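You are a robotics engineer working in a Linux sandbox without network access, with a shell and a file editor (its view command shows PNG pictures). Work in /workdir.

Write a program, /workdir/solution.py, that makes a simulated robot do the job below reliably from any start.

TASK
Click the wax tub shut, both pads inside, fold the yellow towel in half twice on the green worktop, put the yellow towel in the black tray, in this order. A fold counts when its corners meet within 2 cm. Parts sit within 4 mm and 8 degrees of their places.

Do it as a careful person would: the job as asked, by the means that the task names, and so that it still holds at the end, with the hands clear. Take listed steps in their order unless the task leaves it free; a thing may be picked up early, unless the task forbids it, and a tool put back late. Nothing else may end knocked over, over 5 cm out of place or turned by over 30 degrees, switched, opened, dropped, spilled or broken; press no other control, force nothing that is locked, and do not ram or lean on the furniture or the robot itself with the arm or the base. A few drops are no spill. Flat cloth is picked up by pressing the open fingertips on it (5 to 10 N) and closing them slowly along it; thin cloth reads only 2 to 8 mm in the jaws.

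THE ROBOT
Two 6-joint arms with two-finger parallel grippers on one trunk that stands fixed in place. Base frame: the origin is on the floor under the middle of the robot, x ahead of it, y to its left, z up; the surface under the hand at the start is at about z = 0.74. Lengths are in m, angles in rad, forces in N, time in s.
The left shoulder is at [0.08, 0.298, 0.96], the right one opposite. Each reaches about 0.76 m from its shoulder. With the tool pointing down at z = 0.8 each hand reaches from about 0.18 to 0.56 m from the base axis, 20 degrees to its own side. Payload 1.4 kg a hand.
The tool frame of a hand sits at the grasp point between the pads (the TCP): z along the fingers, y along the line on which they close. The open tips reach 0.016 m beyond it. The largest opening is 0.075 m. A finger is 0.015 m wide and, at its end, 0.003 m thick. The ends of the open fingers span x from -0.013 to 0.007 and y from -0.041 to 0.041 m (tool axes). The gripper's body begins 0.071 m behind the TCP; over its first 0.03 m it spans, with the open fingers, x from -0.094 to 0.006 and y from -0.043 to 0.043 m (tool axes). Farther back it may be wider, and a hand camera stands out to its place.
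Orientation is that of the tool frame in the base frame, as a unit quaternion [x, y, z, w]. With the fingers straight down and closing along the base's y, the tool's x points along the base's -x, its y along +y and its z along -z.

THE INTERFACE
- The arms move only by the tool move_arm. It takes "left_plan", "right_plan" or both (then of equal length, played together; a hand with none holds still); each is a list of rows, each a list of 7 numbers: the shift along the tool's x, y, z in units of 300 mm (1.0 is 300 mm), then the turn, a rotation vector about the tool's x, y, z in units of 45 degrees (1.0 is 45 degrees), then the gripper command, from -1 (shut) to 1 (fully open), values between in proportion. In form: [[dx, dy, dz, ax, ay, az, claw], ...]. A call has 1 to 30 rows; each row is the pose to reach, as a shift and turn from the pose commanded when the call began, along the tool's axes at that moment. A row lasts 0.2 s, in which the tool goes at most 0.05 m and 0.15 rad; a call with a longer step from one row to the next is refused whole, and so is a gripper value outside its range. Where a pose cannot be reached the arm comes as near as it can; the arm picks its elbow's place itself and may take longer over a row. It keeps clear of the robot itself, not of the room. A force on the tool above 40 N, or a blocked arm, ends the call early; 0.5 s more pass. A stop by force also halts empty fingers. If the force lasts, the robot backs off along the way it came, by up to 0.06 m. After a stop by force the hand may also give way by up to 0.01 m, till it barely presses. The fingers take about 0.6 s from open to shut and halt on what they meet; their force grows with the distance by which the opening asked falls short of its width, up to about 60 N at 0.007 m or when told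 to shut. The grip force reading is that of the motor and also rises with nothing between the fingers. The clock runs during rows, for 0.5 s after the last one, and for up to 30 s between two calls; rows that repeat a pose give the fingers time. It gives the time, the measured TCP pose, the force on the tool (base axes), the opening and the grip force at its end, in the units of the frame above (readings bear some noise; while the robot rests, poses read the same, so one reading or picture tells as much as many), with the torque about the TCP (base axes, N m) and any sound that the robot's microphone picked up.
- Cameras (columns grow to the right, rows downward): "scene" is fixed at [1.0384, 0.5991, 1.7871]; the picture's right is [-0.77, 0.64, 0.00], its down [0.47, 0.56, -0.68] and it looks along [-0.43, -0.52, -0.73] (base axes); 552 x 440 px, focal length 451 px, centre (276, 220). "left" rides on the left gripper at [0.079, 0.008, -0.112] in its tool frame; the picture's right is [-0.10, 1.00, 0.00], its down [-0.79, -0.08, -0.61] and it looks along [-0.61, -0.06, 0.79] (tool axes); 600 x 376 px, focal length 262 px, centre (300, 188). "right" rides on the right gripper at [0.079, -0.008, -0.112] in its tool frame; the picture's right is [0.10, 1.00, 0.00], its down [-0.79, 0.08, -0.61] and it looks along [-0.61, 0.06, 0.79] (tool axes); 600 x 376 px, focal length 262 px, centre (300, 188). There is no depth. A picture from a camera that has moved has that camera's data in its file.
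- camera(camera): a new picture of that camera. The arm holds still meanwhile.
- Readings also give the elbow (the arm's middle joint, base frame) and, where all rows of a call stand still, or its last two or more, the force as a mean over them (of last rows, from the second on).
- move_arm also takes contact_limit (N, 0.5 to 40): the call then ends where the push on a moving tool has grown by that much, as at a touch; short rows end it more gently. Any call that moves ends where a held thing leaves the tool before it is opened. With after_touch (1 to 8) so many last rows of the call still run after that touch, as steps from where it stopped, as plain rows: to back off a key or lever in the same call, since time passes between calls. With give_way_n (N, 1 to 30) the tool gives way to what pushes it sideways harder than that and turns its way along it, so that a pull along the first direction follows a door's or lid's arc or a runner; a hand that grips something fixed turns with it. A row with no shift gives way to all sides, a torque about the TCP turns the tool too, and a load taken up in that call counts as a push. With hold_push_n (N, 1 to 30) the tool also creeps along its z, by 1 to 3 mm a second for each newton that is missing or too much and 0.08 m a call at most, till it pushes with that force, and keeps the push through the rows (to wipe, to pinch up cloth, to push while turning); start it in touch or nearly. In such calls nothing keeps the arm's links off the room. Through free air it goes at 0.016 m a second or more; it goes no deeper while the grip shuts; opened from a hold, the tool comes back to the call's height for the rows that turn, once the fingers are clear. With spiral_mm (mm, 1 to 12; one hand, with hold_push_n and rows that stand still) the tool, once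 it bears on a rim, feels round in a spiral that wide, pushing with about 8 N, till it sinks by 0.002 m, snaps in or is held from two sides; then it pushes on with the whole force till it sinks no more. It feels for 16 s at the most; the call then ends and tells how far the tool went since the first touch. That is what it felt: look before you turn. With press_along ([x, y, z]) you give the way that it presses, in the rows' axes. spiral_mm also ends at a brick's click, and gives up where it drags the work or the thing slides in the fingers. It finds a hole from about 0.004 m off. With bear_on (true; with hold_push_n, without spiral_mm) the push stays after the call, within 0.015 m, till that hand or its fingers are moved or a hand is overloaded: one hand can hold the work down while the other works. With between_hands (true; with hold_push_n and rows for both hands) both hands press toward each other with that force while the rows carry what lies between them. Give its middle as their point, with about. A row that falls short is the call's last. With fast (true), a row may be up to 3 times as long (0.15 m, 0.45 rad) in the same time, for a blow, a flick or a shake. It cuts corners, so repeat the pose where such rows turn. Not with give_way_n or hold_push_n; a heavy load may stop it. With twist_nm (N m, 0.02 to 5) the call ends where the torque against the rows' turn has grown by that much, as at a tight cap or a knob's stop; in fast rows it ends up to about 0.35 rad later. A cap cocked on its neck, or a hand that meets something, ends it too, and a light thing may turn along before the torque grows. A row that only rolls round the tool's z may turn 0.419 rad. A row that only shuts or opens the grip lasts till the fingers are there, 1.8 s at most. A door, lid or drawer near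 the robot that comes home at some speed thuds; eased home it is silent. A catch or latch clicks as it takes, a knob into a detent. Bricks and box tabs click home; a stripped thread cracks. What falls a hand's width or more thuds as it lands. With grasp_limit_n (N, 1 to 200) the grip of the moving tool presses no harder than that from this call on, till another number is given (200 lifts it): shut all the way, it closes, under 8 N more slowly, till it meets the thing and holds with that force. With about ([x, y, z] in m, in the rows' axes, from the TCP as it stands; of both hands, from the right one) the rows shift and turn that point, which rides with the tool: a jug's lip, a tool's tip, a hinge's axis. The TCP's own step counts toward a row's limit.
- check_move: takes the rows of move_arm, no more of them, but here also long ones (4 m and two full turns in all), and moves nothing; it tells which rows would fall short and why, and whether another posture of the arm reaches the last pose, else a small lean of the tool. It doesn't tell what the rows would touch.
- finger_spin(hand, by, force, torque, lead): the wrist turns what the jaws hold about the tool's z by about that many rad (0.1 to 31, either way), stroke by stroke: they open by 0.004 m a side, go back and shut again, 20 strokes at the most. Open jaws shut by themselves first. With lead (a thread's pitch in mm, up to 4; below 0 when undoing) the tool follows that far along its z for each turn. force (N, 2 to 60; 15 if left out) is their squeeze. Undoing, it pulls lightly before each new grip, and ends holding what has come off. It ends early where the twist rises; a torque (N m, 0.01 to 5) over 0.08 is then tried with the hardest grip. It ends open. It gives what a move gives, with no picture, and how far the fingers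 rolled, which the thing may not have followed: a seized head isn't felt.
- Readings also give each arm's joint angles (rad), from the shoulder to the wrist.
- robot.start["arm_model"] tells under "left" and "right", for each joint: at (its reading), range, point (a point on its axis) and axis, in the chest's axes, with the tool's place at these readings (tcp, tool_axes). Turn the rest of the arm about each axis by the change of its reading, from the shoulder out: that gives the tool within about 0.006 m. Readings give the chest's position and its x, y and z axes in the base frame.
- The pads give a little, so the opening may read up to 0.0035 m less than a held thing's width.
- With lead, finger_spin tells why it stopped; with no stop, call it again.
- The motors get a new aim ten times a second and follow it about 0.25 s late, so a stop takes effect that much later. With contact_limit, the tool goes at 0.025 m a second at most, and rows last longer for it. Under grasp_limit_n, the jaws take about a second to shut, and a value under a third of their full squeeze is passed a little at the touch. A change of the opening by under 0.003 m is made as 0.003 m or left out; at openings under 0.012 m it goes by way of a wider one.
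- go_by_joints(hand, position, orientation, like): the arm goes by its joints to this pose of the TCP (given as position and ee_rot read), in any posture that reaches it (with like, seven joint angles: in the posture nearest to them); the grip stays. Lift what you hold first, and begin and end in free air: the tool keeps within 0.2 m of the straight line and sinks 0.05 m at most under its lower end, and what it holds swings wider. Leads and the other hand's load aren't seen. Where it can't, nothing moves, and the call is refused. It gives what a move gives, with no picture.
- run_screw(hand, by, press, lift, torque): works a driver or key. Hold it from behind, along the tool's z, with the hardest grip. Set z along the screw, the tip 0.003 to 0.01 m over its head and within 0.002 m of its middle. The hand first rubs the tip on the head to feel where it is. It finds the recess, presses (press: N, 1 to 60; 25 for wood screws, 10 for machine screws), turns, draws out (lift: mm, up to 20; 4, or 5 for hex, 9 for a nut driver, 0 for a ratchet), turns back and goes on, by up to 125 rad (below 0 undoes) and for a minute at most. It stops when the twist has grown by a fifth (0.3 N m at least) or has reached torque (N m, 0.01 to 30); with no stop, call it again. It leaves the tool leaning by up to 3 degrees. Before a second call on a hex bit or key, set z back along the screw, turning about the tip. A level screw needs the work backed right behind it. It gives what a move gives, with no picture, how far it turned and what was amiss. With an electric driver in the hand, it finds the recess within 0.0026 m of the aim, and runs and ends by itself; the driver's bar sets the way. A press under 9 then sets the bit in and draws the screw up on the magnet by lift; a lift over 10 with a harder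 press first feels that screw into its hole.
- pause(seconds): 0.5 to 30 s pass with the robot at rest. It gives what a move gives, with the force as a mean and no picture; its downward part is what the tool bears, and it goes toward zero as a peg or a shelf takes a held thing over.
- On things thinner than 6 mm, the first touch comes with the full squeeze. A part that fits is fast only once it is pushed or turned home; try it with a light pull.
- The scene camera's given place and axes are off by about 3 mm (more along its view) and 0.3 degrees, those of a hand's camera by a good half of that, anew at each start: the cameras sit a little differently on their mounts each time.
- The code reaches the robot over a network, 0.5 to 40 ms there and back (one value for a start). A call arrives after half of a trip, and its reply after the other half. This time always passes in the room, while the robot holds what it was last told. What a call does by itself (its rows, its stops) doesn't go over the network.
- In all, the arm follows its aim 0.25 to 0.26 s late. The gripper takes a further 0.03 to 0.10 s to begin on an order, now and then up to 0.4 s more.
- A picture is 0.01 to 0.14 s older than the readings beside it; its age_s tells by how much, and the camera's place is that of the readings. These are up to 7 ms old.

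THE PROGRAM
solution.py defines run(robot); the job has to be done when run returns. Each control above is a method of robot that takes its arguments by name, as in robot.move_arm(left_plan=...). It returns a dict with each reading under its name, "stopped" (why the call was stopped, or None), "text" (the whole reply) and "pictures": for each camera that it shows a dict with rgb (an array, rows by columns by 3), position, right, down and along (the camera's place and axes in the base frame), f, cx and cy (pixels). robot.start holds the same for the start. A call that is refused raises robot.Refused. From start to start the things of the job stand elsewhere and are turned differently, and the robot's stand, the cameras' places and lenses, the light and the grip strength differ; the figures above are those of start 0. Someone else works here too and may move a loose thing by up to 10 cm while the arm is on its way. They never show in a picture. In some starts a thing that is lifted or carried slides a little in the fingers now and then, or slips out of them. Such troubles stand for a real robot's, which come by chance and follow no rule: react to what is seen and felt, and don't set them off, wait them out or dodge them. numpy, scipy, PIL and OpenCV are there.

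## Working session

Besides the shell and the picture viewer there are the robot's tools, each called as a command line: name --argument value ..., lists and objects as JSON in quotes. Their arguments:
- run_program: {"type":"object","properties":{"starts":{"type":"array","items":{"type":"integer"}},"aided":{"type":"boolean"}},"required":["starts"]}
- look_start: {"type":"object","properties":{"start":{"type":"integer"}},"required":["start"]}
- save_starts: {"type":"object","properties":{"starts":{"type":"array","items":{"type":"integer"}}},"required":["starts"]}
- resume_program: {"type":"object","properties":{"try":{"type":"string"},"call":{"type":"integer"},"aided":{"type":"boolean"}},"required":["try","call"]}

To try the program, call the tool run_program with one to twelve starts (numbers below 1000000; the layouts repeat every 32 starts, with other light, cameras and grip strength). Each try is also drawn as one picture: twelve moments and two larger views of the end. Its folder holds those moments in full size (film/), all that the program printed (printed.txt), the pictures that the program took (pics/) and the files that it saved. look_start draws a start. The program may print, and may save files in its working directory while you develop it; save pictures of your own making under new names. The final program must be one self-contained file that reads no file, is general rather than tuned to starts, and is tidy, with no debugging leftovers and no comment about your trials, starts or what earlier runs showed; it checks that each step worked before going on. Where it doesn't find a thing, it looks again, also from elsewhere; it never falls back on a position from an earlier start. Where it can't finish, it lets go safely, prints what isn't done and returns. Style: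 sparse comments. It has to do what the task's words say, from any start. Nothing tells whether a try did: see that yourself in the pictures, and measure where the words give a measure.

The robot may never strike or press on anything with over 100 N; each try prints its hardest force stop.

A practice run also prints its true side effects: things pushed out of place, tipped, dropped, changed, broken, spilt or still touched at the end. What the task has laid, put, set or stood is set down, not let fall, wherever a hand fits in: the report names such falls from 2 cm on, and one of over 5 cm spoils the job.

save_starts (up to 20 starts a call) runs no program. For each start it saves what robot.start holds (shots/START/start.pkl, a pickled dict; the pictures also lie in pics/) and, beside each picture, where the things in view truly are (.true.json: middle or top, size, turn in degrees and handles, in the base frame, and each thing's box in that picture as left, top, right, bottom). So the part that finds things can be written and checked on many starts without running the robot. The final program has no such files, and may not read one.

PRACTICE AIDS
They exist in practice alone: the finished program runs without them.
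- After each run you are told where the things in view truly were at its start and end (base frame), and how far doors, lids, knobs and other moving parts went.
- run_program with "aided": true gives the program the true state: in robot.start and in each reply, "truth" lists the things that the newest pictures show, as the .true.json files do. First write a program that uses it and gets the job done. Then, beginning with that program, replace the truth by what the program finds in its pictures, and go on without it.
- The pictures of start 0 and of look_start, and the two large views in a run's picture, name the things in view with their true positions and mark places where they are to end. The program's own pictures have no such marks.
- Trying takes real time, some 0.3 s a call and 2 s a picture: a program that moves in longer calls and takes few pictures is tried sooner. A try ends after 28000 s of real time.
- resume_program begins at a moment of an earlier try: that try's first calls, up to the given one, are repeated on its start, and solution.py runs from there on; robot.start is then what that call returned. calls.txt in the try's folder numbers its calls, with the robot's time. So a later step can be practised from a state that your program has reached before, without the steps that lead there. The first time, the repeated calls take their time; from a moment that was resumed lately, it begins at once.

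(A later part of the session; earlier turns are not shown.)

```bash
cd /workdir && cat src/c_tub.py
```

```text
def hand_points(opening):
    """A rough shell of the fingers, the gripper's body and the camera, from the fingertips in tool axes."""
    points = [(x, side * (opening / 2 + y), -0.076 * t)
              for t in np.linspace(0, 1, 8) for side in (-1, 1)
              for x, y in ((0.008 - 0.016 * t, 0.0), (-0.012 - 0.06 * t, 0.0), (-0.03 * t, 0.004 + 0.036 * t))]
    points += [(x, y, -0.087) for x in (-0.096, -0.06, -0.03, 0.004) for y in (-0.06, -0.03, 0, 0.03, 0.06)]
    points += [(0.077 + x, y, -0.128 + z) for x in (-0.02, 0.02) for y in (-0.025, 0, 0.025) for z in (-0.02, 0.02)]
    return np.array(points)


def clearance(p, R, opening, things):
    """The least distance between the hand and round things, given as (kind, foot)."""
    points = p + hand_points(opening) @ R.T
    least = 1.0
    for kind, foot in things:
        radius, _, top = SHAPES[kind][0]
        across = np.linalg.norm(points[:, :2] - foot[:2], axis=1) - radius - 0.002
        least = min(least, np.maximum(across, points[:, 2] - foot[2] - top - 0.004).min())
    return least


def hides(view, tub, foot):
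    """Whether a place is seen within the tub's outline, as its label and contents are."""
    u, v = view.pixel(foot + UP * 0.008).round().astype(int)
    mask = silhouette(view, "tub", tub)
    return 0 <= v < mask.shape[0] and 0 <= u < mask.shape[1] and bool(mask[v, u])


class Tub:
    """The left hand puts the pads into the tub and presses the lid on."""

    TILTS = np.radians([0, 5, -5, 10, -10, 15, -15, 20, -20, 25, -25, 30, 35, 40, 45, 48])

    def __init__(self, rig):
        self.rig, self.arm = rig, rig.left
        self.things = []
        self.tilt = 0.0
        self.level, self.pads = TABLE, 0
        self.carried = None

    def others(self, foot):
        return [(kind, other) for kind, other in self.things if norm(other[:2] - foot[:2]) > 0.02]

    def known(self, kind):
        return [foot for name, foot in self.things if name == kind]

    def note(self, view, kinds=KINDS):
        """Updates the list of things by a view; what it should show but doesn't is struck off."""
        for kind in kinds:
            feet = find_round(view, kind)
            if kind != "tub":
                feet = [foot for foot in feet if not any(hides(view, tub, foot) for tub in self.known("tub"))]
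            for foot in self.known(kind):
                gone = view.bare(silhouette(view, kind, foot)) > 0.6
                if not gone and all(norm(foot - new) > 0.035 for new in feet):
                    feet.append(foot)
            self.things = [item for item in self.things if item[0] != kind]
            self.things += [(kind, foot) for foot in feet[:2 if kind == "pad" else 1]]

    def look(self, arm=None):
        view = self.rig.look(arm)
        self.note(view, [kind for kind in KINDS[::-1] if not (self.carried and self.carried[0] == kind)])
        return view

    def posture(self, p, tilts):
        """The cost, tilt and orientation of the best way to hold the hand at p and above it: upright, clear and unstretched."""
        options, arm, others = [], self.arm, self.others(p)
        above = at(p, max(CARRY, p[2] + 0.04))
        for turn in np.radians([0, 20, -20, 40, -40, 60, -60, 80, -80, 100, -100]):
            for tilt in tilts:
                R = facing(arm.bearing(p) + turn, tilt)
                room = min(clearance(p, R, OPEN, others), 0.015)
                if room > -0.004 and (p - 0.13 * R[:, 2])[0] > 0.23:
                    cost = 0.002 * abs(turn) + 0.0005 * norm(rotvec(arm.R.T @ R)) + 0.02 * abs(tilt) - room
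                    options.append((cost, tilt, R, False))
        while options:
            options.sort(key=lambda option: -option[0])
            cost, tilt, R, rated = options.pop()
            if not rated:
                bend = arm.bend(above, R)
                options += [(cost + 0.035 * max(0.95 - bend, 0), tilt, R, True)] if bend else []
            elif self.rig.allows(arm, [(above, R), (p, R)]):
                return cost, tilt, R
        return None

    def travel(self, p, R, **options):
        arm = self.arm
        high = max(CARRY, p[2])
        path = [(at(arm.p, high), arm.R)] if arm.p[2] < high - 0.015 else []
        if norm(rotvec(arm.R.T @ R)) > 2.3:
            # The short way round might lead past the wrist's stop.
            midway = at(arm.p + p + 0.3 * (arm.base - p), 2 * high) / 2
            path.append((midway, facing(arm.bearing(midway), self.tilt)))
        return self.rig.move({arm: path + [(at(p, high), R)] + ([(p, R)] if p[2] < high else [])}, **options)

    def nearest(self, kind, p):
        """The nearest thing of a kind; if none is known, it is sought from several places."""
        for place in (None, (0.3, 0.3), (0.42, 0.15), (0.38, 0.48), (0.26, 0.1), (0.26, 0.5), (0.47, 0.3)):
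            if self.known(kind):
                return min(self.known(kind), key=lambda foot: norm(foot[:2] - p[:2]))
            if place:
                self.travel(at(place, 0.95), facing(self.arm.bearing(place), 0.3 * (place[0] > 0.35)))
                self.look(self.arm)
            self.look()
        raise Trouble(f"the {kind} can't be found")

    def hover(self, kind, foot, tilts):
        """Goes above a thing, following it if it is moved. Returns its foot, the hand's orientation and the view."""
        rig, arm = self.rig, self.arm
        for _ in range(8):
            best = self.posture(foot + UP * RIM * (kind == "tub"), tilts)
            if not best:
                raise Again(f"the {kind} is out of reach")
            _, self.tilt, R = best
            p = at(foot, CARRY)
            if self.carried:
                # The camera has to see past what is carried.
                beyond = p + np.cross(R[:, 1], UP) * np.clip(0.03 - 0.09 * self.tilt, 0, 0.04)
                p = next((q for q in (beyond, (p + beyond) / 2) if rig.allows(arm, [(q, R)])), p)
            self.travel(p, R, opening=arm.opening if self.carried else OPEN)
            view = self.look(arm)
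            if self.carried:
                self.held(view)
            now, share = fit_round(view, kind, foot, height=1e-4 if self.carried else 0.004, reach=14)
            if share > 0.25 and norm(now[:2] - foot[:2]) < 0.012:
                return now, R, view
            self.look()
            foot = at(self.nearest(kind, foot), foot[2])
        raise Again(f"the {kind} isn't where it was seen")

    def held(self, view):
        """Where the carried thing's foot lies; it may have slid in the jaws."""
        arm = self.arm
        kind, offset, frame = self.carried
        if abs(arm.width - 2 * SHAPES[kind][0][0]) < 0.005:
            for reach in (4, 14):
                foot, share = fit_round(view, kind, arm.p + arm.R @ offset, arm.R @ frame, 0.004, reach, close=True)
                debug('held', kind, mm(foot), round(share, 2), mm(arm.R.T @ (foot - arm.p)), true_foot(self.rig, kind, foot))
                if share > 0.62:
                    self.carried = (kind, arm.R.T @ (foot - arm.p), frame)
                    return foot
        raise Again(f"the {kind} has slipped")

    def pick(self, kind, foot, tilts):
        """Feels for the worktop round a thing, rises a little and takes it."""
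        rig, arm = self.rig, self.arm
        foot, R, _ = self.hover(kind, foot, tilts)
        # A tilted finger's lowest corner lies beside its middle.
        lowest = UP * 0.005 * abs(np.sin(self.tilt))
        for height, step, slack in ((0.036, 0.03, 0.02), (0.026, 0.004, 0.005)):
            if clearance(foot, R, OPEN, self.others(foot)) < -0.006:
                raise Again("something is in the way")
            rig.move({arm: [(foot + UP * height + lowest, R)]}, step=step)
            now, share = fit_round(self.look(arm), kind, foot, height=0.004, reach=12)
            debug('pick', kind, mm(foot), mm(now), round(share, 2), true_foot(rig, kind, now), 'tilt', self.tilt)
            if share < 0.3 or norm(now[:2] - foot[:2]) > slack:
                raise Again(f"the {kind} has moved")
            foot = now
        rig.move({arm: [(foot - UP * 0.004 + lowest, R)]}, step=0.008)
        floor = arm.p[2] - lowest[2]
        show(rig, 'floor %.1f' % mm(floor - foot[2]))
        if floor > foot[2] + 0.012:
            raise Again("a finger has landed on something")
        floor = min(floor, foot[2] + 0.007)
        grasp = at(foot, floor + GRIP_HEIGHT[kind]) + lowest * (kind == "lid")
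        rig.move({arm: [(grasp, R)]}, step=0.004)
        rig.settle({arm: grasp}, across=0.002, height=0.0018)
        show(rig, 'settled %s' % mm(arm.p - grasp))
        self.carried = (kind, arm.R.T @ (at(foot, foot[2]) - arm.p), arm.R.T)
        rig.grip([arm], 0.0, grasp_limit_n=SQUEEZE[kind])
        self.things = self.others(foot)
        rig.move({arm: [(arm.p + UP * 0.025, R)]}, step=0.012)
        self.held(rig.look(arm))

    def let_go(self, opening=OPEN):
        arm = self.arm
        self.rig.grip([arm], opening, rows=1)
        self.carried = None
        if arm.p[2] < CARRY:
            self.rig.move({arm: [(at(arm.p, max(CARRY, arm.p[2] + 0.03)), arm.R)]}, step=0.015)

    def set_down(self):
        """Puts what the hand still holds on a bare place that it can reach at any tilt."""
        rig, arm = self.rig, self.arm
        if not self.carried or arm.width < 0.01 or rig.snapped:
            return self.let_go()
        scene = self.look()
        green = scene.mask("green")
        ring = np.array([way(a) * r for a in np.arange(12) * np.pi / 6 for r in (0.015, 0.045)])
        places = [np.array([x, y, TABLE]) for x in np.arange(0.3, 0.53, 0.025) for y in np.arange(0.1, 0.56, 0.025)]
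        for place in sorted(places, key=lambda p: norm(p[:2] - (0.38, 0.33))):
            u, v = np.clip(scene.pixel(place + ring).round().astype(int), 0, np.array(green.shape[::-1]) - 1).T
            if green[v, u].all() and all(norm(place - foot) > 0.085 for _, foot in self.things):
                best = self.posture(place, [self.tilt])
                if best:
                    R = best[2]
                    self.travel(place + UP * 0.03, R)
                    rig.move({arm: [(place - UP * ((R @ self.carried[1])[2] + 0.002), R)]}, step=0.006)
                    self.things.append((self.carried[0], place))
                    return self.let_go()
        raise Trouble("there is no bare place to set a thing down")

    def fetch(self, kind):
        """Takes a thing at a tilt that also suits the tub; if there is none, it is moved to a better place first."""
        mouth = self.nearest("tub", self.arm.p) + UP * RIM
        foot = self.nearest(kind, mouth)
        options = []
        for tilt in self.TILTS[(np.abs(self.TILTS - self.tilt) < np.radians(16)) & (self.TILTS >= min(self.tilt, -0.1))]:
            both = [self.posture(p, [tilt]) for p in (foot, mouth)]
            if all(both):
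                options.append((both[0][0] + both[1][0], tilt))
        if options:
            return self.pick(kind, foot, [min(options)[1]])
        self.pick(kind, foot, self.TILTS)
        raise Again(f"the {kind} needs another grip")

    def inspect(self):
        """Looks at the tub with the empty hand and presses down what isn't home. Returns how many of its three parts are."""
        rig, arm = self.rig, self.arm
        for pressed in range(4):
            tub, R, view = self.hover("tub", self.nearest("tub", arm.p), self.TILTS)
            lid, share = fit_round(view, "lid", at(tub, self.level + LID_SEAT), height=0.004, reach=12, close=True)
            lidded = self.pads == 2 and share > 0.6
            debug('shut', mm(lid - at(tub, self.level)), round(share, 2), true_foot(self.rig, 'lid', tub))
            if lidded and (rig.snapped or pressed) and abs(lid[2] - self.level - LID_SEAT) < 0.006:
                return 3
            if not lidded:
                tub, share = fit_round(view, "mouth", tub, height=0.004, reach=5)
                top, fit = filling(view, tub)
                debug('inspect', mm(tub), round(share, 2), true_foot(rig, 'tub', tub), mm(top), round(fit, 2), [t['foot_top_z'] + [t['tilt']] for t in truth(rig, 'wax pad')])
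                if share > (0.5 if pressed or top < 0.053 else 0.7) and fit > 0.85 and top < 0.068:
                    self.level, self.pads = tub[2], int(top > 0.03) + int(top > 0.053)
                    return self.pads
            top = at(lid if lidded else tub, self.level + RIM)
            rig.move({arm: [(top + UP * 0.025, R)]}, opening=0.0, hold=3)
            rig.move({arm: [(top - UP * 0.008 * (not lidded), R)]}, step=0.006)
            if lidded:
                self.press()
            self.let_go(0.0)
        raise Trouble("something is stuck in the tub's mouth")

    def enter(self, depth):
        """Lowers the carried thing onto the tub, to a depth below the rim. Returns how deep it has got."""
        rig, arm = self.rig, self.arm
        for _ in range(5):
            tub, R, view = self.hover("tub", at(self.nearest("tub", arm.p), self.level), [self.tilt])
            mouth, share = fit_round(view, "mouth", tub, height=0.002, reach=6)
            mouth = mouth if share > 0.4 else tub
            tub = fit_round(view, "tub", mouth, reach=4)[0]
            debug('align', mm(tub), mm(mouth), round(share, 2), true_foot(rig, 'tub', tub), 'tilt', self.tilt)
            mouth = mouth + UP * (RIM + 0.001)
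            above = mouth + UP * 0.016 - R @ self.carried[1]
            rig.move({arm: [(above + UP * 0.008, R), (above, R)]}, step=0.012)
            view = rig.look(arm)
            self.held(view)
            now, share = fit_round(view, "tub", tub, reach=6)
            debug('align2', mm(now), round(share, 2), true_foot(rig, 'tub', tub))
            if share > 0.2 and norm(now - tub) < 0.004:
                mouth += now - tub
                break
            if view.bare(silhouette(view, "tub", tub)) < 0.03:
                break
            self.look(arm)
        else:
            raise Again("the tub keeps moving")
        rig.settle({arm: mouth + UP * 0.006 - arm.R @ self.carried[1]}, across=0.003, height=0.0025)
        for _ in range(2):
            # The shoulder alone does the lowering, on an arc that is aimed at the mouth.
            arc = arm.fk(arm.q)[2][:3, 1]
            gap = (arm.p + arm.R @ self.carried[1] - mouth)[2]
            rig.settle({arm: mouth + arc * gap / arc[2] - arm.R @ self.carried[1]}, across=0.0006, height=0.01, tries=4)
        rig.creep({arm: arm.motor + np.eye(6)[1] * ((gap + 0.003) / -arc[2] + arm.lag(arm.q))})
        rig.settle({arm: mouth - UP * depth - arm.R @ self.carried[1]}, across=0.002, height=0.002, tries=3)
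        show(rig, 'entered')
        return (mouth - self.held(rig.look(arm)))[2]

    def insert_pad(self):
        for _ in range(3):
            if self.enter(0.006) > 0.0015:
                return self.let_go(0.056)
        raise Again("the pad doesn't go in")

    def press(self):
        """Presses harder and harder till the lid snaps."""
        rig, arm = self.rig, self.arm
        for force in (8, 14, 20, 26, 32):
            if not rig.snapped:
                rig.play({arm: [(rig.bearing_on(arm, -force * UP), 0.0)] * 2})
                show(rig, 'press %d' % force)
        rig.play({arm: [(arm.motor, 0.0)] * 2})

    def cap(self):
        for _ in range(3):
            if self.enter(0.01) > 0.005:
                self.press()
            if self.rig.snapped:
                return self.let_go()
        raise Again("the lid doesn't snap on")

    def close(self, views):
        for view in views:
            if view.arm is not self.rig.right:
                self.note(view, KINDS[::-1])
        why = ""
        for _ in range(14):
            try:
                parts = self.inspect()
                if parts == 3:
                    return
                self.rig.snapped = False
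                if parts < 2:
                    self.fetch("pad")
                    self.insert_pad()
                else:
                    self.fetch("lid")
                    self.cap()
            except Again as again:
                why = str(again)
                debug('AGAIN', why)
                self.set_down()
                self.look()
        raise Trouble(why)
```

```bash
cd /workdir && cat src/b_vision.py && cat src/e_survey.py src/g_final.py src/f_tub.py src/f_main.py && cat mk.sh dev/dbg.py
```

```text
def chroma(rgb):
    f = np.log(np.maximum(rgb, 0) + 8.0)
    return np.stack([f[..., 0] - f[..., 1], f[..., 2] - f[..., 1], f[..., 1]], -1)


def is_colour(kind, tone):
    """tone: log red/green, log blue/green and log brightness, each less that of the worktop."""
    r, b, light = tone[..., 0], tone[..., 1], tone[..., 2]
    if kind == "green":
        return (np.abs(r) < 0.16) & (np.abs(b) < 0.14)
    if kind == "pad":
        return (r > 0.64) & (b < 0.05)
    if kind == "towel":
        return (r > 0.22) & (r < 0.64) & (b < -0.15) & (light > -0.7)
    if kind == "lid":
        return (r > 0.14) & (r < 0.5) & (b > 0.02) & (b < 0.35) & (light > -0.65)
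    if kind == "white":
        return is_colour("lid", tone) & (light > 0.15)
    if kind == "tub":
        return (b - r > 0.42) & (b > 0.15)
    return (r > 0.1) & (r < 0.6) & (b > 0.03) & (light < -0.65)


class View:
    """One picture, with its camera's corrected pose."""

    def __init__(self, picture, arm=None, scene_fix=np.zeros(6)):
        self.rgb = picture["rgb"].astype(np.float32)
        self.f, self.centre = picture["f"], np.array([picture["cx"], picture["cy"]]) - 0.5
        self.arm = arm
        p = np.array(picture["position"], float)
        R = Rotation.from_matrix(np.c_[picture["right"], picture["down"], picture["along"]]).as_matrix()
        if arm:
            hand_p, hand_R, _ = arm.chain(arm.motor)
            self.q, p, R = arm.q, hand_R.T @ (p - hand_p) - TIP, hand_R.T @ R
        self.mount = (p, R)
        self.aim(scene_fix)
        tone = chroma(cv2.GaussianBlur(self.rgb, (0, 0), 0.8))
        greenish = tone[(tone[..., 0] < -0.08) & (tone[..., 1] < -0.05) & (tone[..., 2] > 3.9)]
        self.green = np.median(greenish, 0) if len(greenish) > 300 else np.array([-0.3, -0.2, 4.8])
        self.tone = tone - self.green

    def aim(self, scene_fix):
        p, R = self.mount
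        if self.arm:
            hand_p, hand_R, _ = self.arm.fk(self.q)
            self.p, self.R = hand_p + hand_R @ p, hand_R @ R
        else:
            self.p, self.R = p + scene_fix[:3], rot(scene_fix[3:]) @ R

    def pixel(self, points):
        d = (np.asarray(points) - self.p) @ self.R
        return self.centre + self.f * d[..., :2] / np.maximum(d[..., 2:], 1e-3)

    def ray(self, pixels):
        d = (np.asarray(pixels, float) - self.centre) / self.f
        return np.concatenate([d, np.ones_like(d[..., :1])], -1) @ self.R.T

    def place(self, pixels, z):
        d = self.ray(pixels)
        return self.p + d * (z - self.p[2]) / np.minimum(d[..., 2:], -1e-3)

    def mask(self, kind):
        return is_colour(kind, self.tone).astype(np.uint8)

    def bare(self, shape):
        """The share of a shape in the picture that shows only worktop or towel."""
        tone = self.tone[shape > 0]
        return np.mean(is_colour("green", tone) | is_colour("towel", tone)) if len(tone) > 30 else 0.0

    def towel_mask(self):
        """Yellow patches within the arms' range; wood is redder and darker."""
        mask = cv2.morphologyEx(self.mask("towel"), cv2.MORPH_OPEN, np.ones((3, 3), np.uint8))
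        count, labels, stats, middles = cv2.connectedComponentsWithStats(mask)
        keep = np.zeros(count, np.uint8)
        for i in range(1, count):
            if stats[i, cv2.CC_STAT_AREA] > 200:
                x, y, _ = self.place(middles[i], TABLE)
                r, b, light = np.median(self.tone[labels == i], 0)
                keep[i] = 0.1 < x < 0.8 and abs(y) < 0.65 and b < -0.27 and light > -0.25 and r < 0.58
        return keep[labels]

    def edges(self, pixels, normals, reach, accept):
        """The strongest colour step along each normal whose two sides pass accept(inner, outer)."""
        t = np.arange(-reach - 3, reach + 3.01, 0.5)
        side = np.c_[-normals[:, 1], normals[:, 0]]
        profile = 0
        for k in (-1, 0, 1):
            uv = (pixels[:, None] + t[None, :, None] * normals[:, None] + k * side[:, None]).astype(np.float32)
            profile = profile + cv2.remap(self.rgb, uv[..., 0], uv[..., 1], cv2.INTER_LINEAR,
                                          borderMode=cv2.BORDER_REPLICATE) / 3
        m = np.arange(6, len(t) - 6)
        inner = (profile[:, m - 3] + profile[:, m - 4] + profile[:, m - 5]) / 3
        outer = (profile[:, m + 3] + profile[:, m + 4] + profile[:, m + 5]) / 3
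        size = np.linalg.norm(outer - inner, axis=2) + 1e-6
        change = (outer - inner) / size[..., None]
        strength = ((profile[:, m + 1] - profile[:, m - 1]) * change).sum(2)
        strength *= accept(chroma(inner) - self.green, chroma(outer) - self.green)
        i, k = np.arange(len(pixels)), strength.argmax(1)
        around = profile[i[:, None], m[k][:, None] + np.arange(-4, 5)] - inner[i, k][:, None]
        share = np.clip((around * change[i, k][:, None]).sum(2) / size[i, k][:, None], 0, 1)
        found = pixels + (t[m[k]] + 0.5 * (4.5 - share.sum(1)))[:, None] * normals
        inside = np.all((found > 3) & (found < np.array(self.rgb.shape[1::-1]) - 4), axis=1)
        return found, (strength[i, k] > 2) & inside

    def border(self, mask, accept, reach=2):
        """Sub-pixel points on a mask's outline, and their outward normals."""
        lines = [c[:, 0] for c in cv2.findContours(mask, cv2.RETR_EXTERNAL, cv2.CHAIN_APPROX_NONE)[0]]
        if not lines:
            return np.zeros((0, 2)), np.zeros((0, 2))
        along = np.vstack([np.roll(c, -3, 0) - np.roll(c, 3, 0) for c in lines]).astype(float)
        normals = np.c_[-along[:, 1], along[:, 0]] / np.maximum(np.linalg.norm(along, axis=1), 1e-6)[:, None]
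        found, good = self.edges(np.vstack(lines).astype(float), normals, reach, accept)
        return found[good], normals[good]

    def outline(self, mask, inside, z):
        """Places at height z where a mask's patches meet the bare worktop, and their outward normals."""
        found, normals = self.border(mask, lambda a, b: inside(a) & is_colour("green", b))
        u, v = np.clip((found + 6 * normals).round().astype(int), 0, np.array(mask.shape[::-1]) - 1).T
        bare = is_colour("green", self.tone[v, u])
        found, normals = found[bare], normals[bare]
        places = self.place(found, z)
        out = np.cross(self.place(found + np.c_[-normals[:, 1], normals[:, 0]], z) - places, UP)
        out *= np.sign((out * (self.place(found + normals, z) - places)).sum(1))[:, None]
        return places, out / np.maximum(np.linalg.norm(out, axis=1), 1e-9)[:, None]

    def towel_border(self, z=CLOTH):
        return self.outline(self.towel_mask(), lambda tone: is_colour("towel", tone), z)


def fit_line(points, normal, scale):
    """Robust line n . p = d through points, starting from a normal."""
    d = np.median(points @ normal)
    for width in (4, 3, 2, 1, 1):
        weight = 1 / (1 + ((points @ normal - d) / (scale * width)) ** 2) ** 2
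        middle = np.average(points, 0, weight)
        spread = ((points - middle) * weight[:, None]).T @ (points - middle)
        best = np.linalg.eigh(spread[:2, :2])[1][:, 0]
        normal = at(best * np.sign(best @ normal[:2]), 0)
        d = middle @ normal
    return normal, d


def find_corner(border, guess, normals, span=0.07, slack=0.025):
    """The corner near guess whose two edges face along normals; also the edges' true normals."""
    places, out = border
    for _ in range(2):
        lines = []
        for n, other in (normals, normals[::-1]):
            offset = places - guess
            near = (out @ n > 0.85) & (np.abs(offset @ n) < slack) & (offset @ other < slack) & (offset @ other > -span)
            if near.sum() < 6 or np.ptp(places[near] @ other) < 0.012:
                return None
            lines.append(fit_line(places[near], n, 0.001))
        normals = [line[0] for line in lines]
        if abs(normals[0] @ normals[1]) > 0.5:
            return None
        guess = at(np.linalg.solve(np.array(normals)[:, :2], [line[1] for line in lines]), places[0, 2])
        slack = 0.008
    return guess, normals


def edge_line(border, point, normal, half=0.06, slack=0.03):
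    """The stretch of outline near a point that faces along normal: its point abreast of that one, and its normal."""
    places, out = border
    along = np.cross(UP, normal)
    for slack in (slack, 0.006):
        offset = places - point
        near = (out @ normal > 0.85) & (np.abs(offset @ normal) < slack) & (np.abs(offset @ along) < half)
        if near.sum() < 10 or np.ptp(places[near] @ along) < 0.015:
            return None
        found, d = fit_line(places[near], normal, 0.001)
        point = point + normal * (d - point @ found) / (normal @ found)
    return point, found


def rounded_edge(view, point, normal, radius, half, slack):
    """The outermost place, abreast of a point, of a rounded edge of the towel; its outline is where sight grazes it."""
    found = edge_line(view.towel_border(TABLE + radius), at(point, TABLE + radius), normal, half, slack)
    if not found:
        return None
    sight = view.p - found[0]
    return found[0] - normal * radius * (np.hypot(sight @ normal, sight[2]) / sight[2] - 1)


def towel_corners(view, z=CLOTH):
    """Near left, near right, far right and far left corner."""
    border = view.towel_border(z)
    places = border[0]
    places = places[(places[:, 0] > 0.1) & (places[:, 0] < 1.0) & (np.abs(places[:, 1]) < 0.7)]
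    if len(places) < 60:
        return None
    middle, size, angle = cv2.minAreaRect((places[:, :2] * 1000).astype(np.float32))
    box = np.c_[cv2.boxPoints((middle, size, angle)) / 1000, np.full(4, z)]
    yaw = (np.radians(angle) + np.pi / 4) % (np.pi / 2) - np.pi / 4
    ahead, left = way(yaw), way(yaw + np.pi / 2)
    corners = []
    for a, b in ((-ahead, left), (-ahead, -left), (ahead, -left), (ahead, left)):
        guess = box[np.argmax(box @ (a + b))]
        found = find_corner(border, guess, [a, b], span=0.12)
        corners.append(found[0] if found else guess)
    return np.array(corners)


def towel_axes(corners):
    left = unit(at(corners[0] + corners[3] - corners[1] - corners[2], 0))
    return np.cross(left, UP), left


def worktop_edge(view):
    """The x of the worktop's near edge."""
    labels, stats = cv2.connectedComponentsWithStats(cv2.erode(view.mask("green"), np.ones((3, 3), np.uint8)))[1:3]
    v, u = np.nonzero(labels == 1 + np.argmax(stats[1:, cv2.CC_STAT_AREA]))
    return np.percentile(view.place(np.c_[u, v], TABLE)[:, 0], 0.3) - 0.005


def gaps(kind, foot, frame, origin, rays):
    """By how much each ray misses a round thing; zero on its silhouette."""
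    o, d = (origin - foot) @ frame, rays @ frame
    slope = d[..., :2] / np.minimum(d[..., 2:], -1e-3)
    nearest = o[2] - (slope @ o[:2]) / np.maximum((slope ** 2).sum(-1), 1e-9)
    return np.min([np.linalg.norm(o[:2] + slope * (np.clip(nearest, low, high) - o[2])[..., None], axis=-1) - radius
                   for radius, low, high in SHAPES[kind]], axis=0)


def silhouette(view, kind, foot, frame=np.eye(3)):
    mask = np.zeros(view.rgb.shape[:2], np.uint8)
    ring = np.array([way(a) for a in np.linspace(0, 2 * np.pi, 48)])
    for radius, low, high in SHAPES[kind]:
        points = foot + np.vstack([ring * radius + UP * low, ring * radius + UP * high]) @ frame.T
        if np.all((points - view.p) @ view.R[:, 2] > 0.03):
            cv2.fillConvexPoly(mask, cv2.convexHull((view.pixel(points) * 16).astype(np.int32)), 1, shift=4)
    return mask


def fit_round(view, kind, foot, frame=np.eye(3), height=1e-4, reach=8, close=False):
    """Fits a round thing's foot, whose height may be off by so much. Returns it and the share of its outline seen."""
    def accept(inner, outer):
        if kind == "mouth":
            return (outer[..., 1] - outer[..., 0] > 0.4) & (inner[..., 1] - inner[..., 0] < outer[..., 1] - outer[..., 0] - 0.15)
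        ground = is_colour("green", outer) | is_colour("towel", outer)
        if kind == "tub" and not close:
            return ground & ~is_colour("green", inner) & ~is_colour("towel", inner) & ~is_colour("pad", inner)
        if kind != "tub" and close:
            ground = (~is_colour(kind, outer) | (outer[..., 2] < inner[..., 2] - 0.2)) & ~is_colour("dark", outer)
        return ground & is_colour(kind, inner)

    guess, share = foot, 0.0
    for reach in (reach, reach // 2, 2):
        mask = silhouette(view, kind, foot, frame)
        rays = view.ray(view.border(mask, accept, reach)[0])
        if len(rays) < 12:
            return foot, 0.0
        pixel = norm(foot - view.p) / view.f

        def misfit(x):
            return np.r_[gaps(kind, x, frame, view.p, rays) / pixel, (x - guess) @ frame[:, 2] / height]

        fit = least_squares(misfit, foot, loss=robust(len(rays), reach / 4), x_scale=1e-3)
        foot = fit.x
        share = (np.abs(fit.fun[:-1]) < 1.2).sum() / (3.2 * np.sqrt(mask.sum()))
    return foot, share


def robust(count, scale):
    """Cauchy loss on the first count residuals, squares on the rest."""
    def loss(z):
        k = np.where(np.arange(len(z)) < count, 1 / scale ** 2, 1e-9)
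        return np.array([np.log1p(k * z) / k, 1 / (1 + k * z), -k / (1 + k * z) ** 2])
    return loss


def find_round(view, kind):
    """The feet of all such things that stand in plain view, the clearest first."""
    mask = cv2.morphologyEx(view.mask("white" if kind == "lid" else kind), cv2.MORPH_OPEN, np.ones((2, 2), np.uint8))
    if kind == "tub":
        mask = cv2.morphologyEx(mask, cv2.MORPH_CLOSE, np.ones((5, 5), np.uint8))
    stats, middles = cv2.connectedComponentsWithStats(mask)[2:]
    found = []
    for i in 1 + np.flatnonzero(stats[1:, cv2.CC_STAT_AREA] > 15):
        foot = at(view.place(middles[i], TABLE + 0.6 * SHAPES[kind][0][2]), TABLE)
        if not (0.1 < foot[0] < 1.0 and abs(foot[1]) < 0.75):
            continue
        area = silhouette(view, kind, foot).sum()
        if (0.06 if kind == "tub" else 0.25) * area < stats[i, cv2.CC_STAT_AREA] < 2.3 * area:
            foot, share = fit_round(view, kind, foot, reach=int(np.clip(0.35 * np.sqrt(area), 4, 24)))
            found.append((share, foot))
    feet = []
    for share, foot in sorted(found, key=lambda item: -item[0]):
        if share > 0.35 and all(norm(foot - other) > 0.035 for other in feet):
            feet.append(foot)
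    return feet


def filling(view, tub):
    """The height of the topmost pad's face in the open tub (0 without one), and how well a level pad fits the view."""
    v, u = np.nonzero(silhouette(view, "mouth", tub))
    orange = view.mask("pad")[v, u] > 0
    fits = [(1 - orange.mean(), 0.0)]
    for z in np.arange(0.037, 0.071, 0.002):
        places = view.place(np.c_[u, v], tub[2] + z)[:, :2] - tub[:2]
        for shift in [np.zeros(2)] + [0.0017 * way(a)[:2] for a in np.arange(8) * np.pi / 4]:
            fits.append((np.mean((np.linalg.norm(places - shift, axis=1) < 0.0228) == orange), z))
    return max(fits)[::-1]


def calibrate(rig, views, corners):
    """Fits the arms' joint offsets and the scene camera's pose so that all views agree. Returns each arm's agreeing sightings."""
    spread = np.array([0.007, 0.007, 0.009, 0.06, 0.03, 0.03, 0.0025, 0.0025, 0.0025])
    marks = [("corner", corner) for corner in corners]
    marks += [(kind, foot) for kind in KINDS for foot in find_round(views[0], kind)]
    prior = np.r_[spread, spread, [0.004] * 3, [0.006] * 3, np.full(2 * len(marks), 0.1)]
    upright = np.array([0.0, 0.25, 1.6, 1.3, 1.57, 0.0])

    def apply(x):
        for arm, part in zip(rig.arms, (x[:9], x[9:18])):
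            arm.offsets = part[:6]
            arm.shift = part[6:] + arm.chain(upright)[0] - arm.chain(upright + part[:6])[0]
        rig.scene_fix = x[18:24]
        for view in views:
            view.aim(rig.scene_fix)
        return np.array([place for _, place in marks]) + np.c_[x[24:].reshape(-1, 2), np.zeros(len(marks))]

    def misfit(x):
        places = apply(x)
        return np.concatenate([(view.pixel(places[i]) - pixel) * weight for view, i, pixel, weight in seen] + [x / prior])

    x = np.zeros(len(prior))
    for slack in (0.06, 0.02, 0.012):
        places, seen = apply(x), []
        ahead, left = unit(places[3] - places[0]), unit(places[0] - places[1])
        for view in views:
            border = view.towel_border()
            for i, normals in enumerate(([-ahead, left], [-ahead, -left], [ahead, -left], [ahead, left])):
                found = find_corner(border, places[i], normals, 0.06 + slack, slack)
                if found:
                    blur = np.hypot(0.5, 0.002 * view.f / norm(found[0] - view.p))
                    seen.append((view, i, view.pixel(found[0]), 1 / blur))
            for kind in KINDS if slack < 0.05 else ():
                for foot in find_round(view, kind):
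                    seen += [(view, i, view.pixel(foot), 1.5) for i in range(4, len(marks))
                             if marks[i][0] == kind and norm(foot - places[i]) < slack]
        x = least_squares(misfit, x, loss=robust(2 * len(seen), slack * 150), x_scale=prior, max_nfev=15).x
    errors = np.linalg.norm(misfit(x)[:2 * len(seen)].reshape(-1, 2), axis=1)
    return [int(sum(view.arm is arm and error < 2.5 for (view, *_), error in zip(seen, errors))) for arm in rig.arms]


def peaks(values, width, count=3):
    """The places where values crowd, the densest first."""
    found = []
    while len(values) > 5 and len(found) < count:
        near = np.exp(-((values[:, None] - values) / width) ** 2)
        found.append(np.average(values, weights=near[near.sum(1).argmax()]))
        values = values[np.abs(values - found[-1]) > 3 * width]
    return found


def find_tray(view):
    """The middle and the turn of the dark square that lies on the worktop; part of it may be hidden."""
    mask = cv2.morphologyEx(view.mask("dark"), cv2.MORPH_OPEN, np.ones((3, 3), np.uint8))
    if view.arm:
        # The hand's own fingers are as dark.
        height, width = mask.shape
        cv2.fillConvexPoly(mask, np.int32([[0, 1], [0.3, 0.35], [0.7, 0.35], [1, 1]] * np.array([width, height])), 0)
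    places, out = view.outline(mask, lambda tone: tone[..., 2] < -0.5, TABLE)
    # On the sides that face away from the camera the outline is the rim's.
    sight = view.p - places
    places = places + sight * (TRAY_RIM / sight[:, 2] * ((sight * out).sum(1) < 0))[:, None]
    near = np.flatnonzero((places[:, 0] > 0.1) & (places[:, 0] < 0.85) & (places[:, 1] > -0.85) & (places[:, 1] < 0.1))
    near, options = near[::1 + len(near) // 500], []
    for turn in np.radians(np.arange(-44, 45)):
        axes = np.array([way(turn), way(turn + np.pi / 2)])
        spots, faces = places[near] @ axes.T, out[near] @ axes.T
        guesses = np.where(np.abs(faces) > 0.85, spots - np.sign(faces) * TRAY / 2, np.inf)
        for middle in product(*(peaks(column[np.isfinite(column)], 0.006) for column in guesses.T)):
            fits = np.exp(-((guesses - middle) / 0.006) ** 2) * (np.abs(spots - middle)[:, ::-1] < TRAY / 2)
            if min(np.ptp(spots[fits[:, k] > 0.5, 1 - k]) if fits[:, k].max() > 0.5 else 0 for k in (0, 1)) > 0.08:
                options.append((fits.sum(0).prod(), at(middle @ axes, TABLE), turn))
    trays = [(middle, turn) for _, middle, turn in sorted(options, key=lambda option: -option[0])[:20] if middle[0] > 0.25]
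    return next((tray for tray in trays if shows_tray(view, tray)), None)


def shows_tray(view, tray):
    """Whether the view bears out that the tray lies there: no worktop shows within it."""
    middle, turn = tray
    rim = np.array([middle + UP * 0.02 + way(turn + a) * TRAY * 0.62 for a in np.radians([45, 135, 225, 315])])
    inside = cv2.fillConvexPoly(np.zeros(view.rgb.shape[:2], np.uint8), view.pixel(rim).clip(-1e4, 1e4).astype(np.int32), 1) > 0
    return inside.any() and view.mask("green")[inside].mean() < 0.04


def beside(tray, p):
    """How far a place lies to the left of the tray."""
    middle, turn = tray
    return (p - middle) @ way(turn + np.pi / 2) - TRAY / 2


def towel_extent(view, tray):
    """How far the towel reaches from the tray's middle: its least and greatest place, ahead and to the left."""
    middle, turn = tray
    v, u = np.nonzero(view.towel_mask())
    places = (view.place(np.c_[u, v], TABLE + 0.025) - middle) @ np.array([way(turn), way(turn + np.pi / 2)]).T
    places = places[np.abs(places).max(1) < TRAY + 0.05]
    return np.percentile(places, [1, 99], axis=0) if len(places) > 300 else np.full((2, 2), np.inf)


def survey(rig):
    """Views the worktop from several poses of each hand and calibrates the arms. Returns the views."""
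    for _ in range(2):
        scene = rig.look()
        corners = towel_corners(scene)
        if corners is None:
            corners, scene = rig.seek(towel_corners, "towel"), rig.look()
        views = [scene] + [rig.look(arm) for arm in rig.arms]
        for ahead, aside, z, turn in ((0.02, 0.0, 0.97, 0.4), (0.1, 0.03, 0.9, 1.4), (0.0, 0.03, 0.87, -0.1)):
            goals = {}
            for arm, corner in zip(rig.arms, corners):
                p, R = at(corner + [ahead, arm.side * aside, 0], z), facing(-arm.side * turn)
                p[0] = max(p[0], 0.28)
                while not arm.bend(p, R) and p[0] > 0.28:
                    p = p + 0.02 * unit(at(arm.base - p, 0))
                goals[arm] = [(p, R)]
            rig.move(goals, step=0.04, opening=0.0)
            views += [rig.look(arm) for arm in rig.arms]
        counts = calibrate(rig, views, corners)
        debug('calibrated', counts, [np.degrees(a.offsets).round(1) for a in rig.arms])
        if min(counts) >= 6:
            rig.park([rig.right])
            return views
        rig.park(rig.arms)
    raise Trouble("the cameras don't agree on where things lie")


def run(robot):
    rig = Rig(robot)
    tub, towel = Tub(rig), Towel(rig)
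    steps = [("shutting the tub on both pads", lambda: tub.close(survey(rig))),
             ("the first fold", lambda: towel.do(towel.first_fold)),
             ("the second fold", lambda: towel.do(towel.second_fold)),
             ("laying the towel in the tray", lambda: towel.do(towel.stow))]
    try:
        while steps:
            steps[0][1]()
            steps.pop(0)
    except (Trouble, Again, robot.Refused) as trouble:
        print(f"Not done: {', '.join(name for name, _ in steps)} ({trouble}).")
        for release in (tub.set_down if tub.carried else towel.let_go, lambda: rig.park(rig.arms, OPEN)):
            with suppress(Trouble, Again, robot.Refused):
                release()


def run(robot):
    robot = Counted(robot)
    rig = Rig(robot)
    P.update(variant(robot))
    tub = Tub(rig)
    try:
        tub.close(survey(rig))
        print("tub done")
    except (Trouble, Again, robot.Refused) as trouble:
        import traceback
        debug(traceback.format_exc())
        print(f"Not done: ({trouble}).")
    save()


def run(robot):
    robot = Counted(robot)
    rig = Rig(robot)
    P.update(variant(robot))
    tub, towel = Tub(rig), Towel(rig)
    left = ["shutting the tub on both pads", "the first fold", "the second fold", "laying the towel in the tray"]
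    try:
        views = survey(rig)
        if not P.get('notub'): tub.close(views)
        left.pop(0)
        for step in (towel.first_fold, towel.second_fold, towel.stow):
            mark(rig, step.__name__, size=towel.size)
            towel.do(step)
            left.pop(0)
    except (Trouble, Again, robot.Refused) as trouble:
        print(f"Not done: {', '.join(left)} ({trouble}).")
        for release in (tub.set_down if tub.carried else towel.let_go, lambda: rig.park(rig.arms, OPEN)):
            with suppress(Trouble, Again, robot.Refused):
                release()
    save()
#!/bin/sh
cd /workdir; cat src/a_core.py src/b_vision.py dev/dbg.py "$@" > solution.py; python3 -m py_compile solution.py; date


import pickle, time
np.set_printoptions(precision=4, suppress=True, linewidth=200)
LOG = []
RIG = []
def mm(v): return np.round(np.asarray(v) * 1000, 1)
def debug(*a):
    with open('debug.txt', 'a') as f: print('%6.1f' % (RIG[0].reply['clock'] if RIG else 0), *a, file=f)
_take, _look, _play = Rig.take, Rig.look, Rig.play
def take(self, reply):
    RIG[:] = [self]
    _take(self, reply)
    self.truth = reply.get('truth')
    LOG.append(('move', {k: v for k, v in reply.items() if k != 'pictures'}))
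    if reply['stopped']: debug('STOP', reply['stopped'])
    extra = [l for l in reply['text'].split('\n') if not l.startswith(('left_', 'right_', 'clock', 'chest', 'left joints', 'right joints', 'stopped', 'stops so far'))]
    if extra: debug('TEXT', extra)
def play(self, plans, **o):
    q0 = {a.name: a.motor for a in plans}
    r = _play(self, plans, **o)
    LOG.append(('play', {a.name: dict(q0=q0[a.name], cmd=np.array([x[0] for x in p]), q=a.motor, force=a.force) for a, p in plans.items()}, r))
    return r
def look(self, arm=None):
    name = arm.name if arm else 'scene'
    if arm and not self.rested:
        self.take(self.robot.pause(seconds=0.7)); self.rested = True
    r = self.robot.camera(camera=name)
    if 'heard' in r.get('text', ''): debug('CAMTEXT', r['text'])
    self.truth = r.get('truth')
    v = View(r['pictures'][name], arm, self.scene_fix)
    LOG.append(('pic', name, r['pictures'][name], dict(p=v.p, R=v.R, hand=arm and (arm.p, arm.R, arm.width), fix=[(a.offsets, a.shift) for a in self.arms], scene_fix=self.scene_fix), r.get('truth'), self.reply['clock']))
    return v
Rig.take, Rig.look, Rig.play = take, look, play
def truth(rig, name):
    return [t for t in getattr(rig, 'truth', None) or [] if t['name'] == name]
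def true_foot(rig, kind, near):
    T = truth(rig, {'pad': 'wax pad', 'tub': 'wax tub', 'lid': 'tub lid'}[kind])
    if not T: return ''
    t = min(T, key=lambda t: norm(np.array(t['centre']) - near))
    return 'TRUE %s tilt %s' % (mm([*t['centre'][:2], t['foot_top_z'][0]]), t['tilt'])
def show(rig, tag='', arms=None):
    s = tag
    for a in arms or rig.arms[:1]:
        s += ' | %s tip %s F %s w %.1f g %.0f' % (a.name[0], mm(a.p), a.force.round(1), a.width * 1000, rig.reply[a.name + '_grip_force'])
    debug(s)
def tw(rig, tag=''):
    t = truth(rig, 'yellow towel')
    if t:
        C = np.array(t[0]['own_corners']); debug('   TOWEL', tag, (C * 1000).round().astype(int).tolist(), t[0]['top_z'], t[0]['lies_open']); return C
def save():
    pickle.dump(LOG, open('log.pkl', 'wb'))

LAYOUTS = [[0.304, 0.104, 0.693, -0.206], [0.344, 0.162, 0.754, -0.119], [0.322, 0.102, 0.712, -0.206], [0.281, -0.003, 0.699, -0.273], [0.281, 0.003, 0.673, -0.303], [0.25, 0.155, 0.652, -0.137], [0.381, 0.1, 0.781, -0.196], [0.272, 0.014, 0.674, -0.278], [0.32, 0.005, 0.708, -0.306], [0.3, 0.155, 0.704, -0.135], [0.315, 0.097, 0.684, -0.236], [0.306, 0.124, 0.7, -0.179], [0.289, 0.209, 0.671, -0.109], [0.38, 0.248, 0.725, -0.111], [0.256, 0.057, 0.663, -0.228], [0.287, -0.008, 0.699, -0.286], [0.258, 0.206, 0.635, -0.119], [0.351, 0.201, 0.728, -0.124], [0.271, 0.052, 0.661, -0.257], [0.394, 0.059, 0.796, -0.234], [0.264, 0.123, 0.653, -0.187], [0.256, 0.098, 0.659, -0.193], [0.233, 0.148, 0.631, -0.151], [0.313, 0.134, 0.731, -0.135], [0.25, 0.113, 0.647, -0.186], [0.319, 0.12, 0.715, -0.181], [0.254, 0.202, 0.652, -0.095], [0.297, -0.015, 0.724, -0.269], [0.223, 0.053, 0.649, -0.204], [0.27, 0.229, 0.666, -0.072], [0.264, 0.147, 0.664, -0.148], [0.361, 0.144, 0.757, -0.157]]
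def which(robot):
    C = towel_corners(View(robot.start['pictures']['scene']))
    return int(np.argmin(np.linalg.norm(np.array(LAYOUTS) - np.r_[C[0, :2], C[2, :2]], axis=1)))
class Counted:
    def __init__(self, robot, n=0): self.r, self.n, self.start, self.Refused = robot, n, robot.start, robot.Refused
    def __getattr__(self, name):
        def call(**k):
            self.n += name != 'check_move'
            return getattr(self.r, name)(**k)
        return call
def mark(rig, name, **state):
    robot, rig.robot = rig.robot, None
    pickle.dump(dict(n=robot.n, rig={k: v for k, v in rig.__dict__.items() if k not in ('left', 'right', 'arms')}, arms=[a.__dict__ for a in rig.arms], state=state), open('state_%s.pkl' % name, 'wb'))
    rig.robot = robot
    debug('MARK', name, robot.n)
def restore(robot, path):
    S = pickle.load(open(path, 'rb'))
    rig = Rig.__new__(Rig); rig.__dict__.update(S['rig'])
    rig.arms = rig.left, rig.right = Arm.__new__(Arm), Arm.__new__(Arm)
    for a, d in zip(rig.arms, S['arms']): a.__dict__.update(d)
    rig.robot = Counted(robot, S['n']); RIG[:] = [rig]
    return rig, S['state']
def shots(rig, tag, arms=None, scene=True):
    show(rig, tag, arms or rig.arms)
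    for a in arms or rig.arms: rig.look(a)
    if scene: rig.look()
    return tw(rig, tag)
P = {}
def variant(robot=None, key=None):
    D = eval(open('/workdir/dev/variants.txt').read())
    v = dict(D.get('all', {}), **D.get(which(robot) if key is None else key, {}))
    debug('VARIANT', v)
    return v
def restore_any(robot):
    import glob
    for path in sorted(glob.glob('/workdir/runs/*/state_*.pkl'))[::-1]:
        r = pickle.load(open(path, 'rb'))['rig']['reply']
        if abs(r['clock'] - robot.start['clock']) < 0.35 and norm(np.array(r['right_position']) - robot.start['right_position']) < 0.002:
            rig, state = restore(robot, path)
            debug('RESTORED', path)
            return rig, path
    raise RuntimeError('no state')
```

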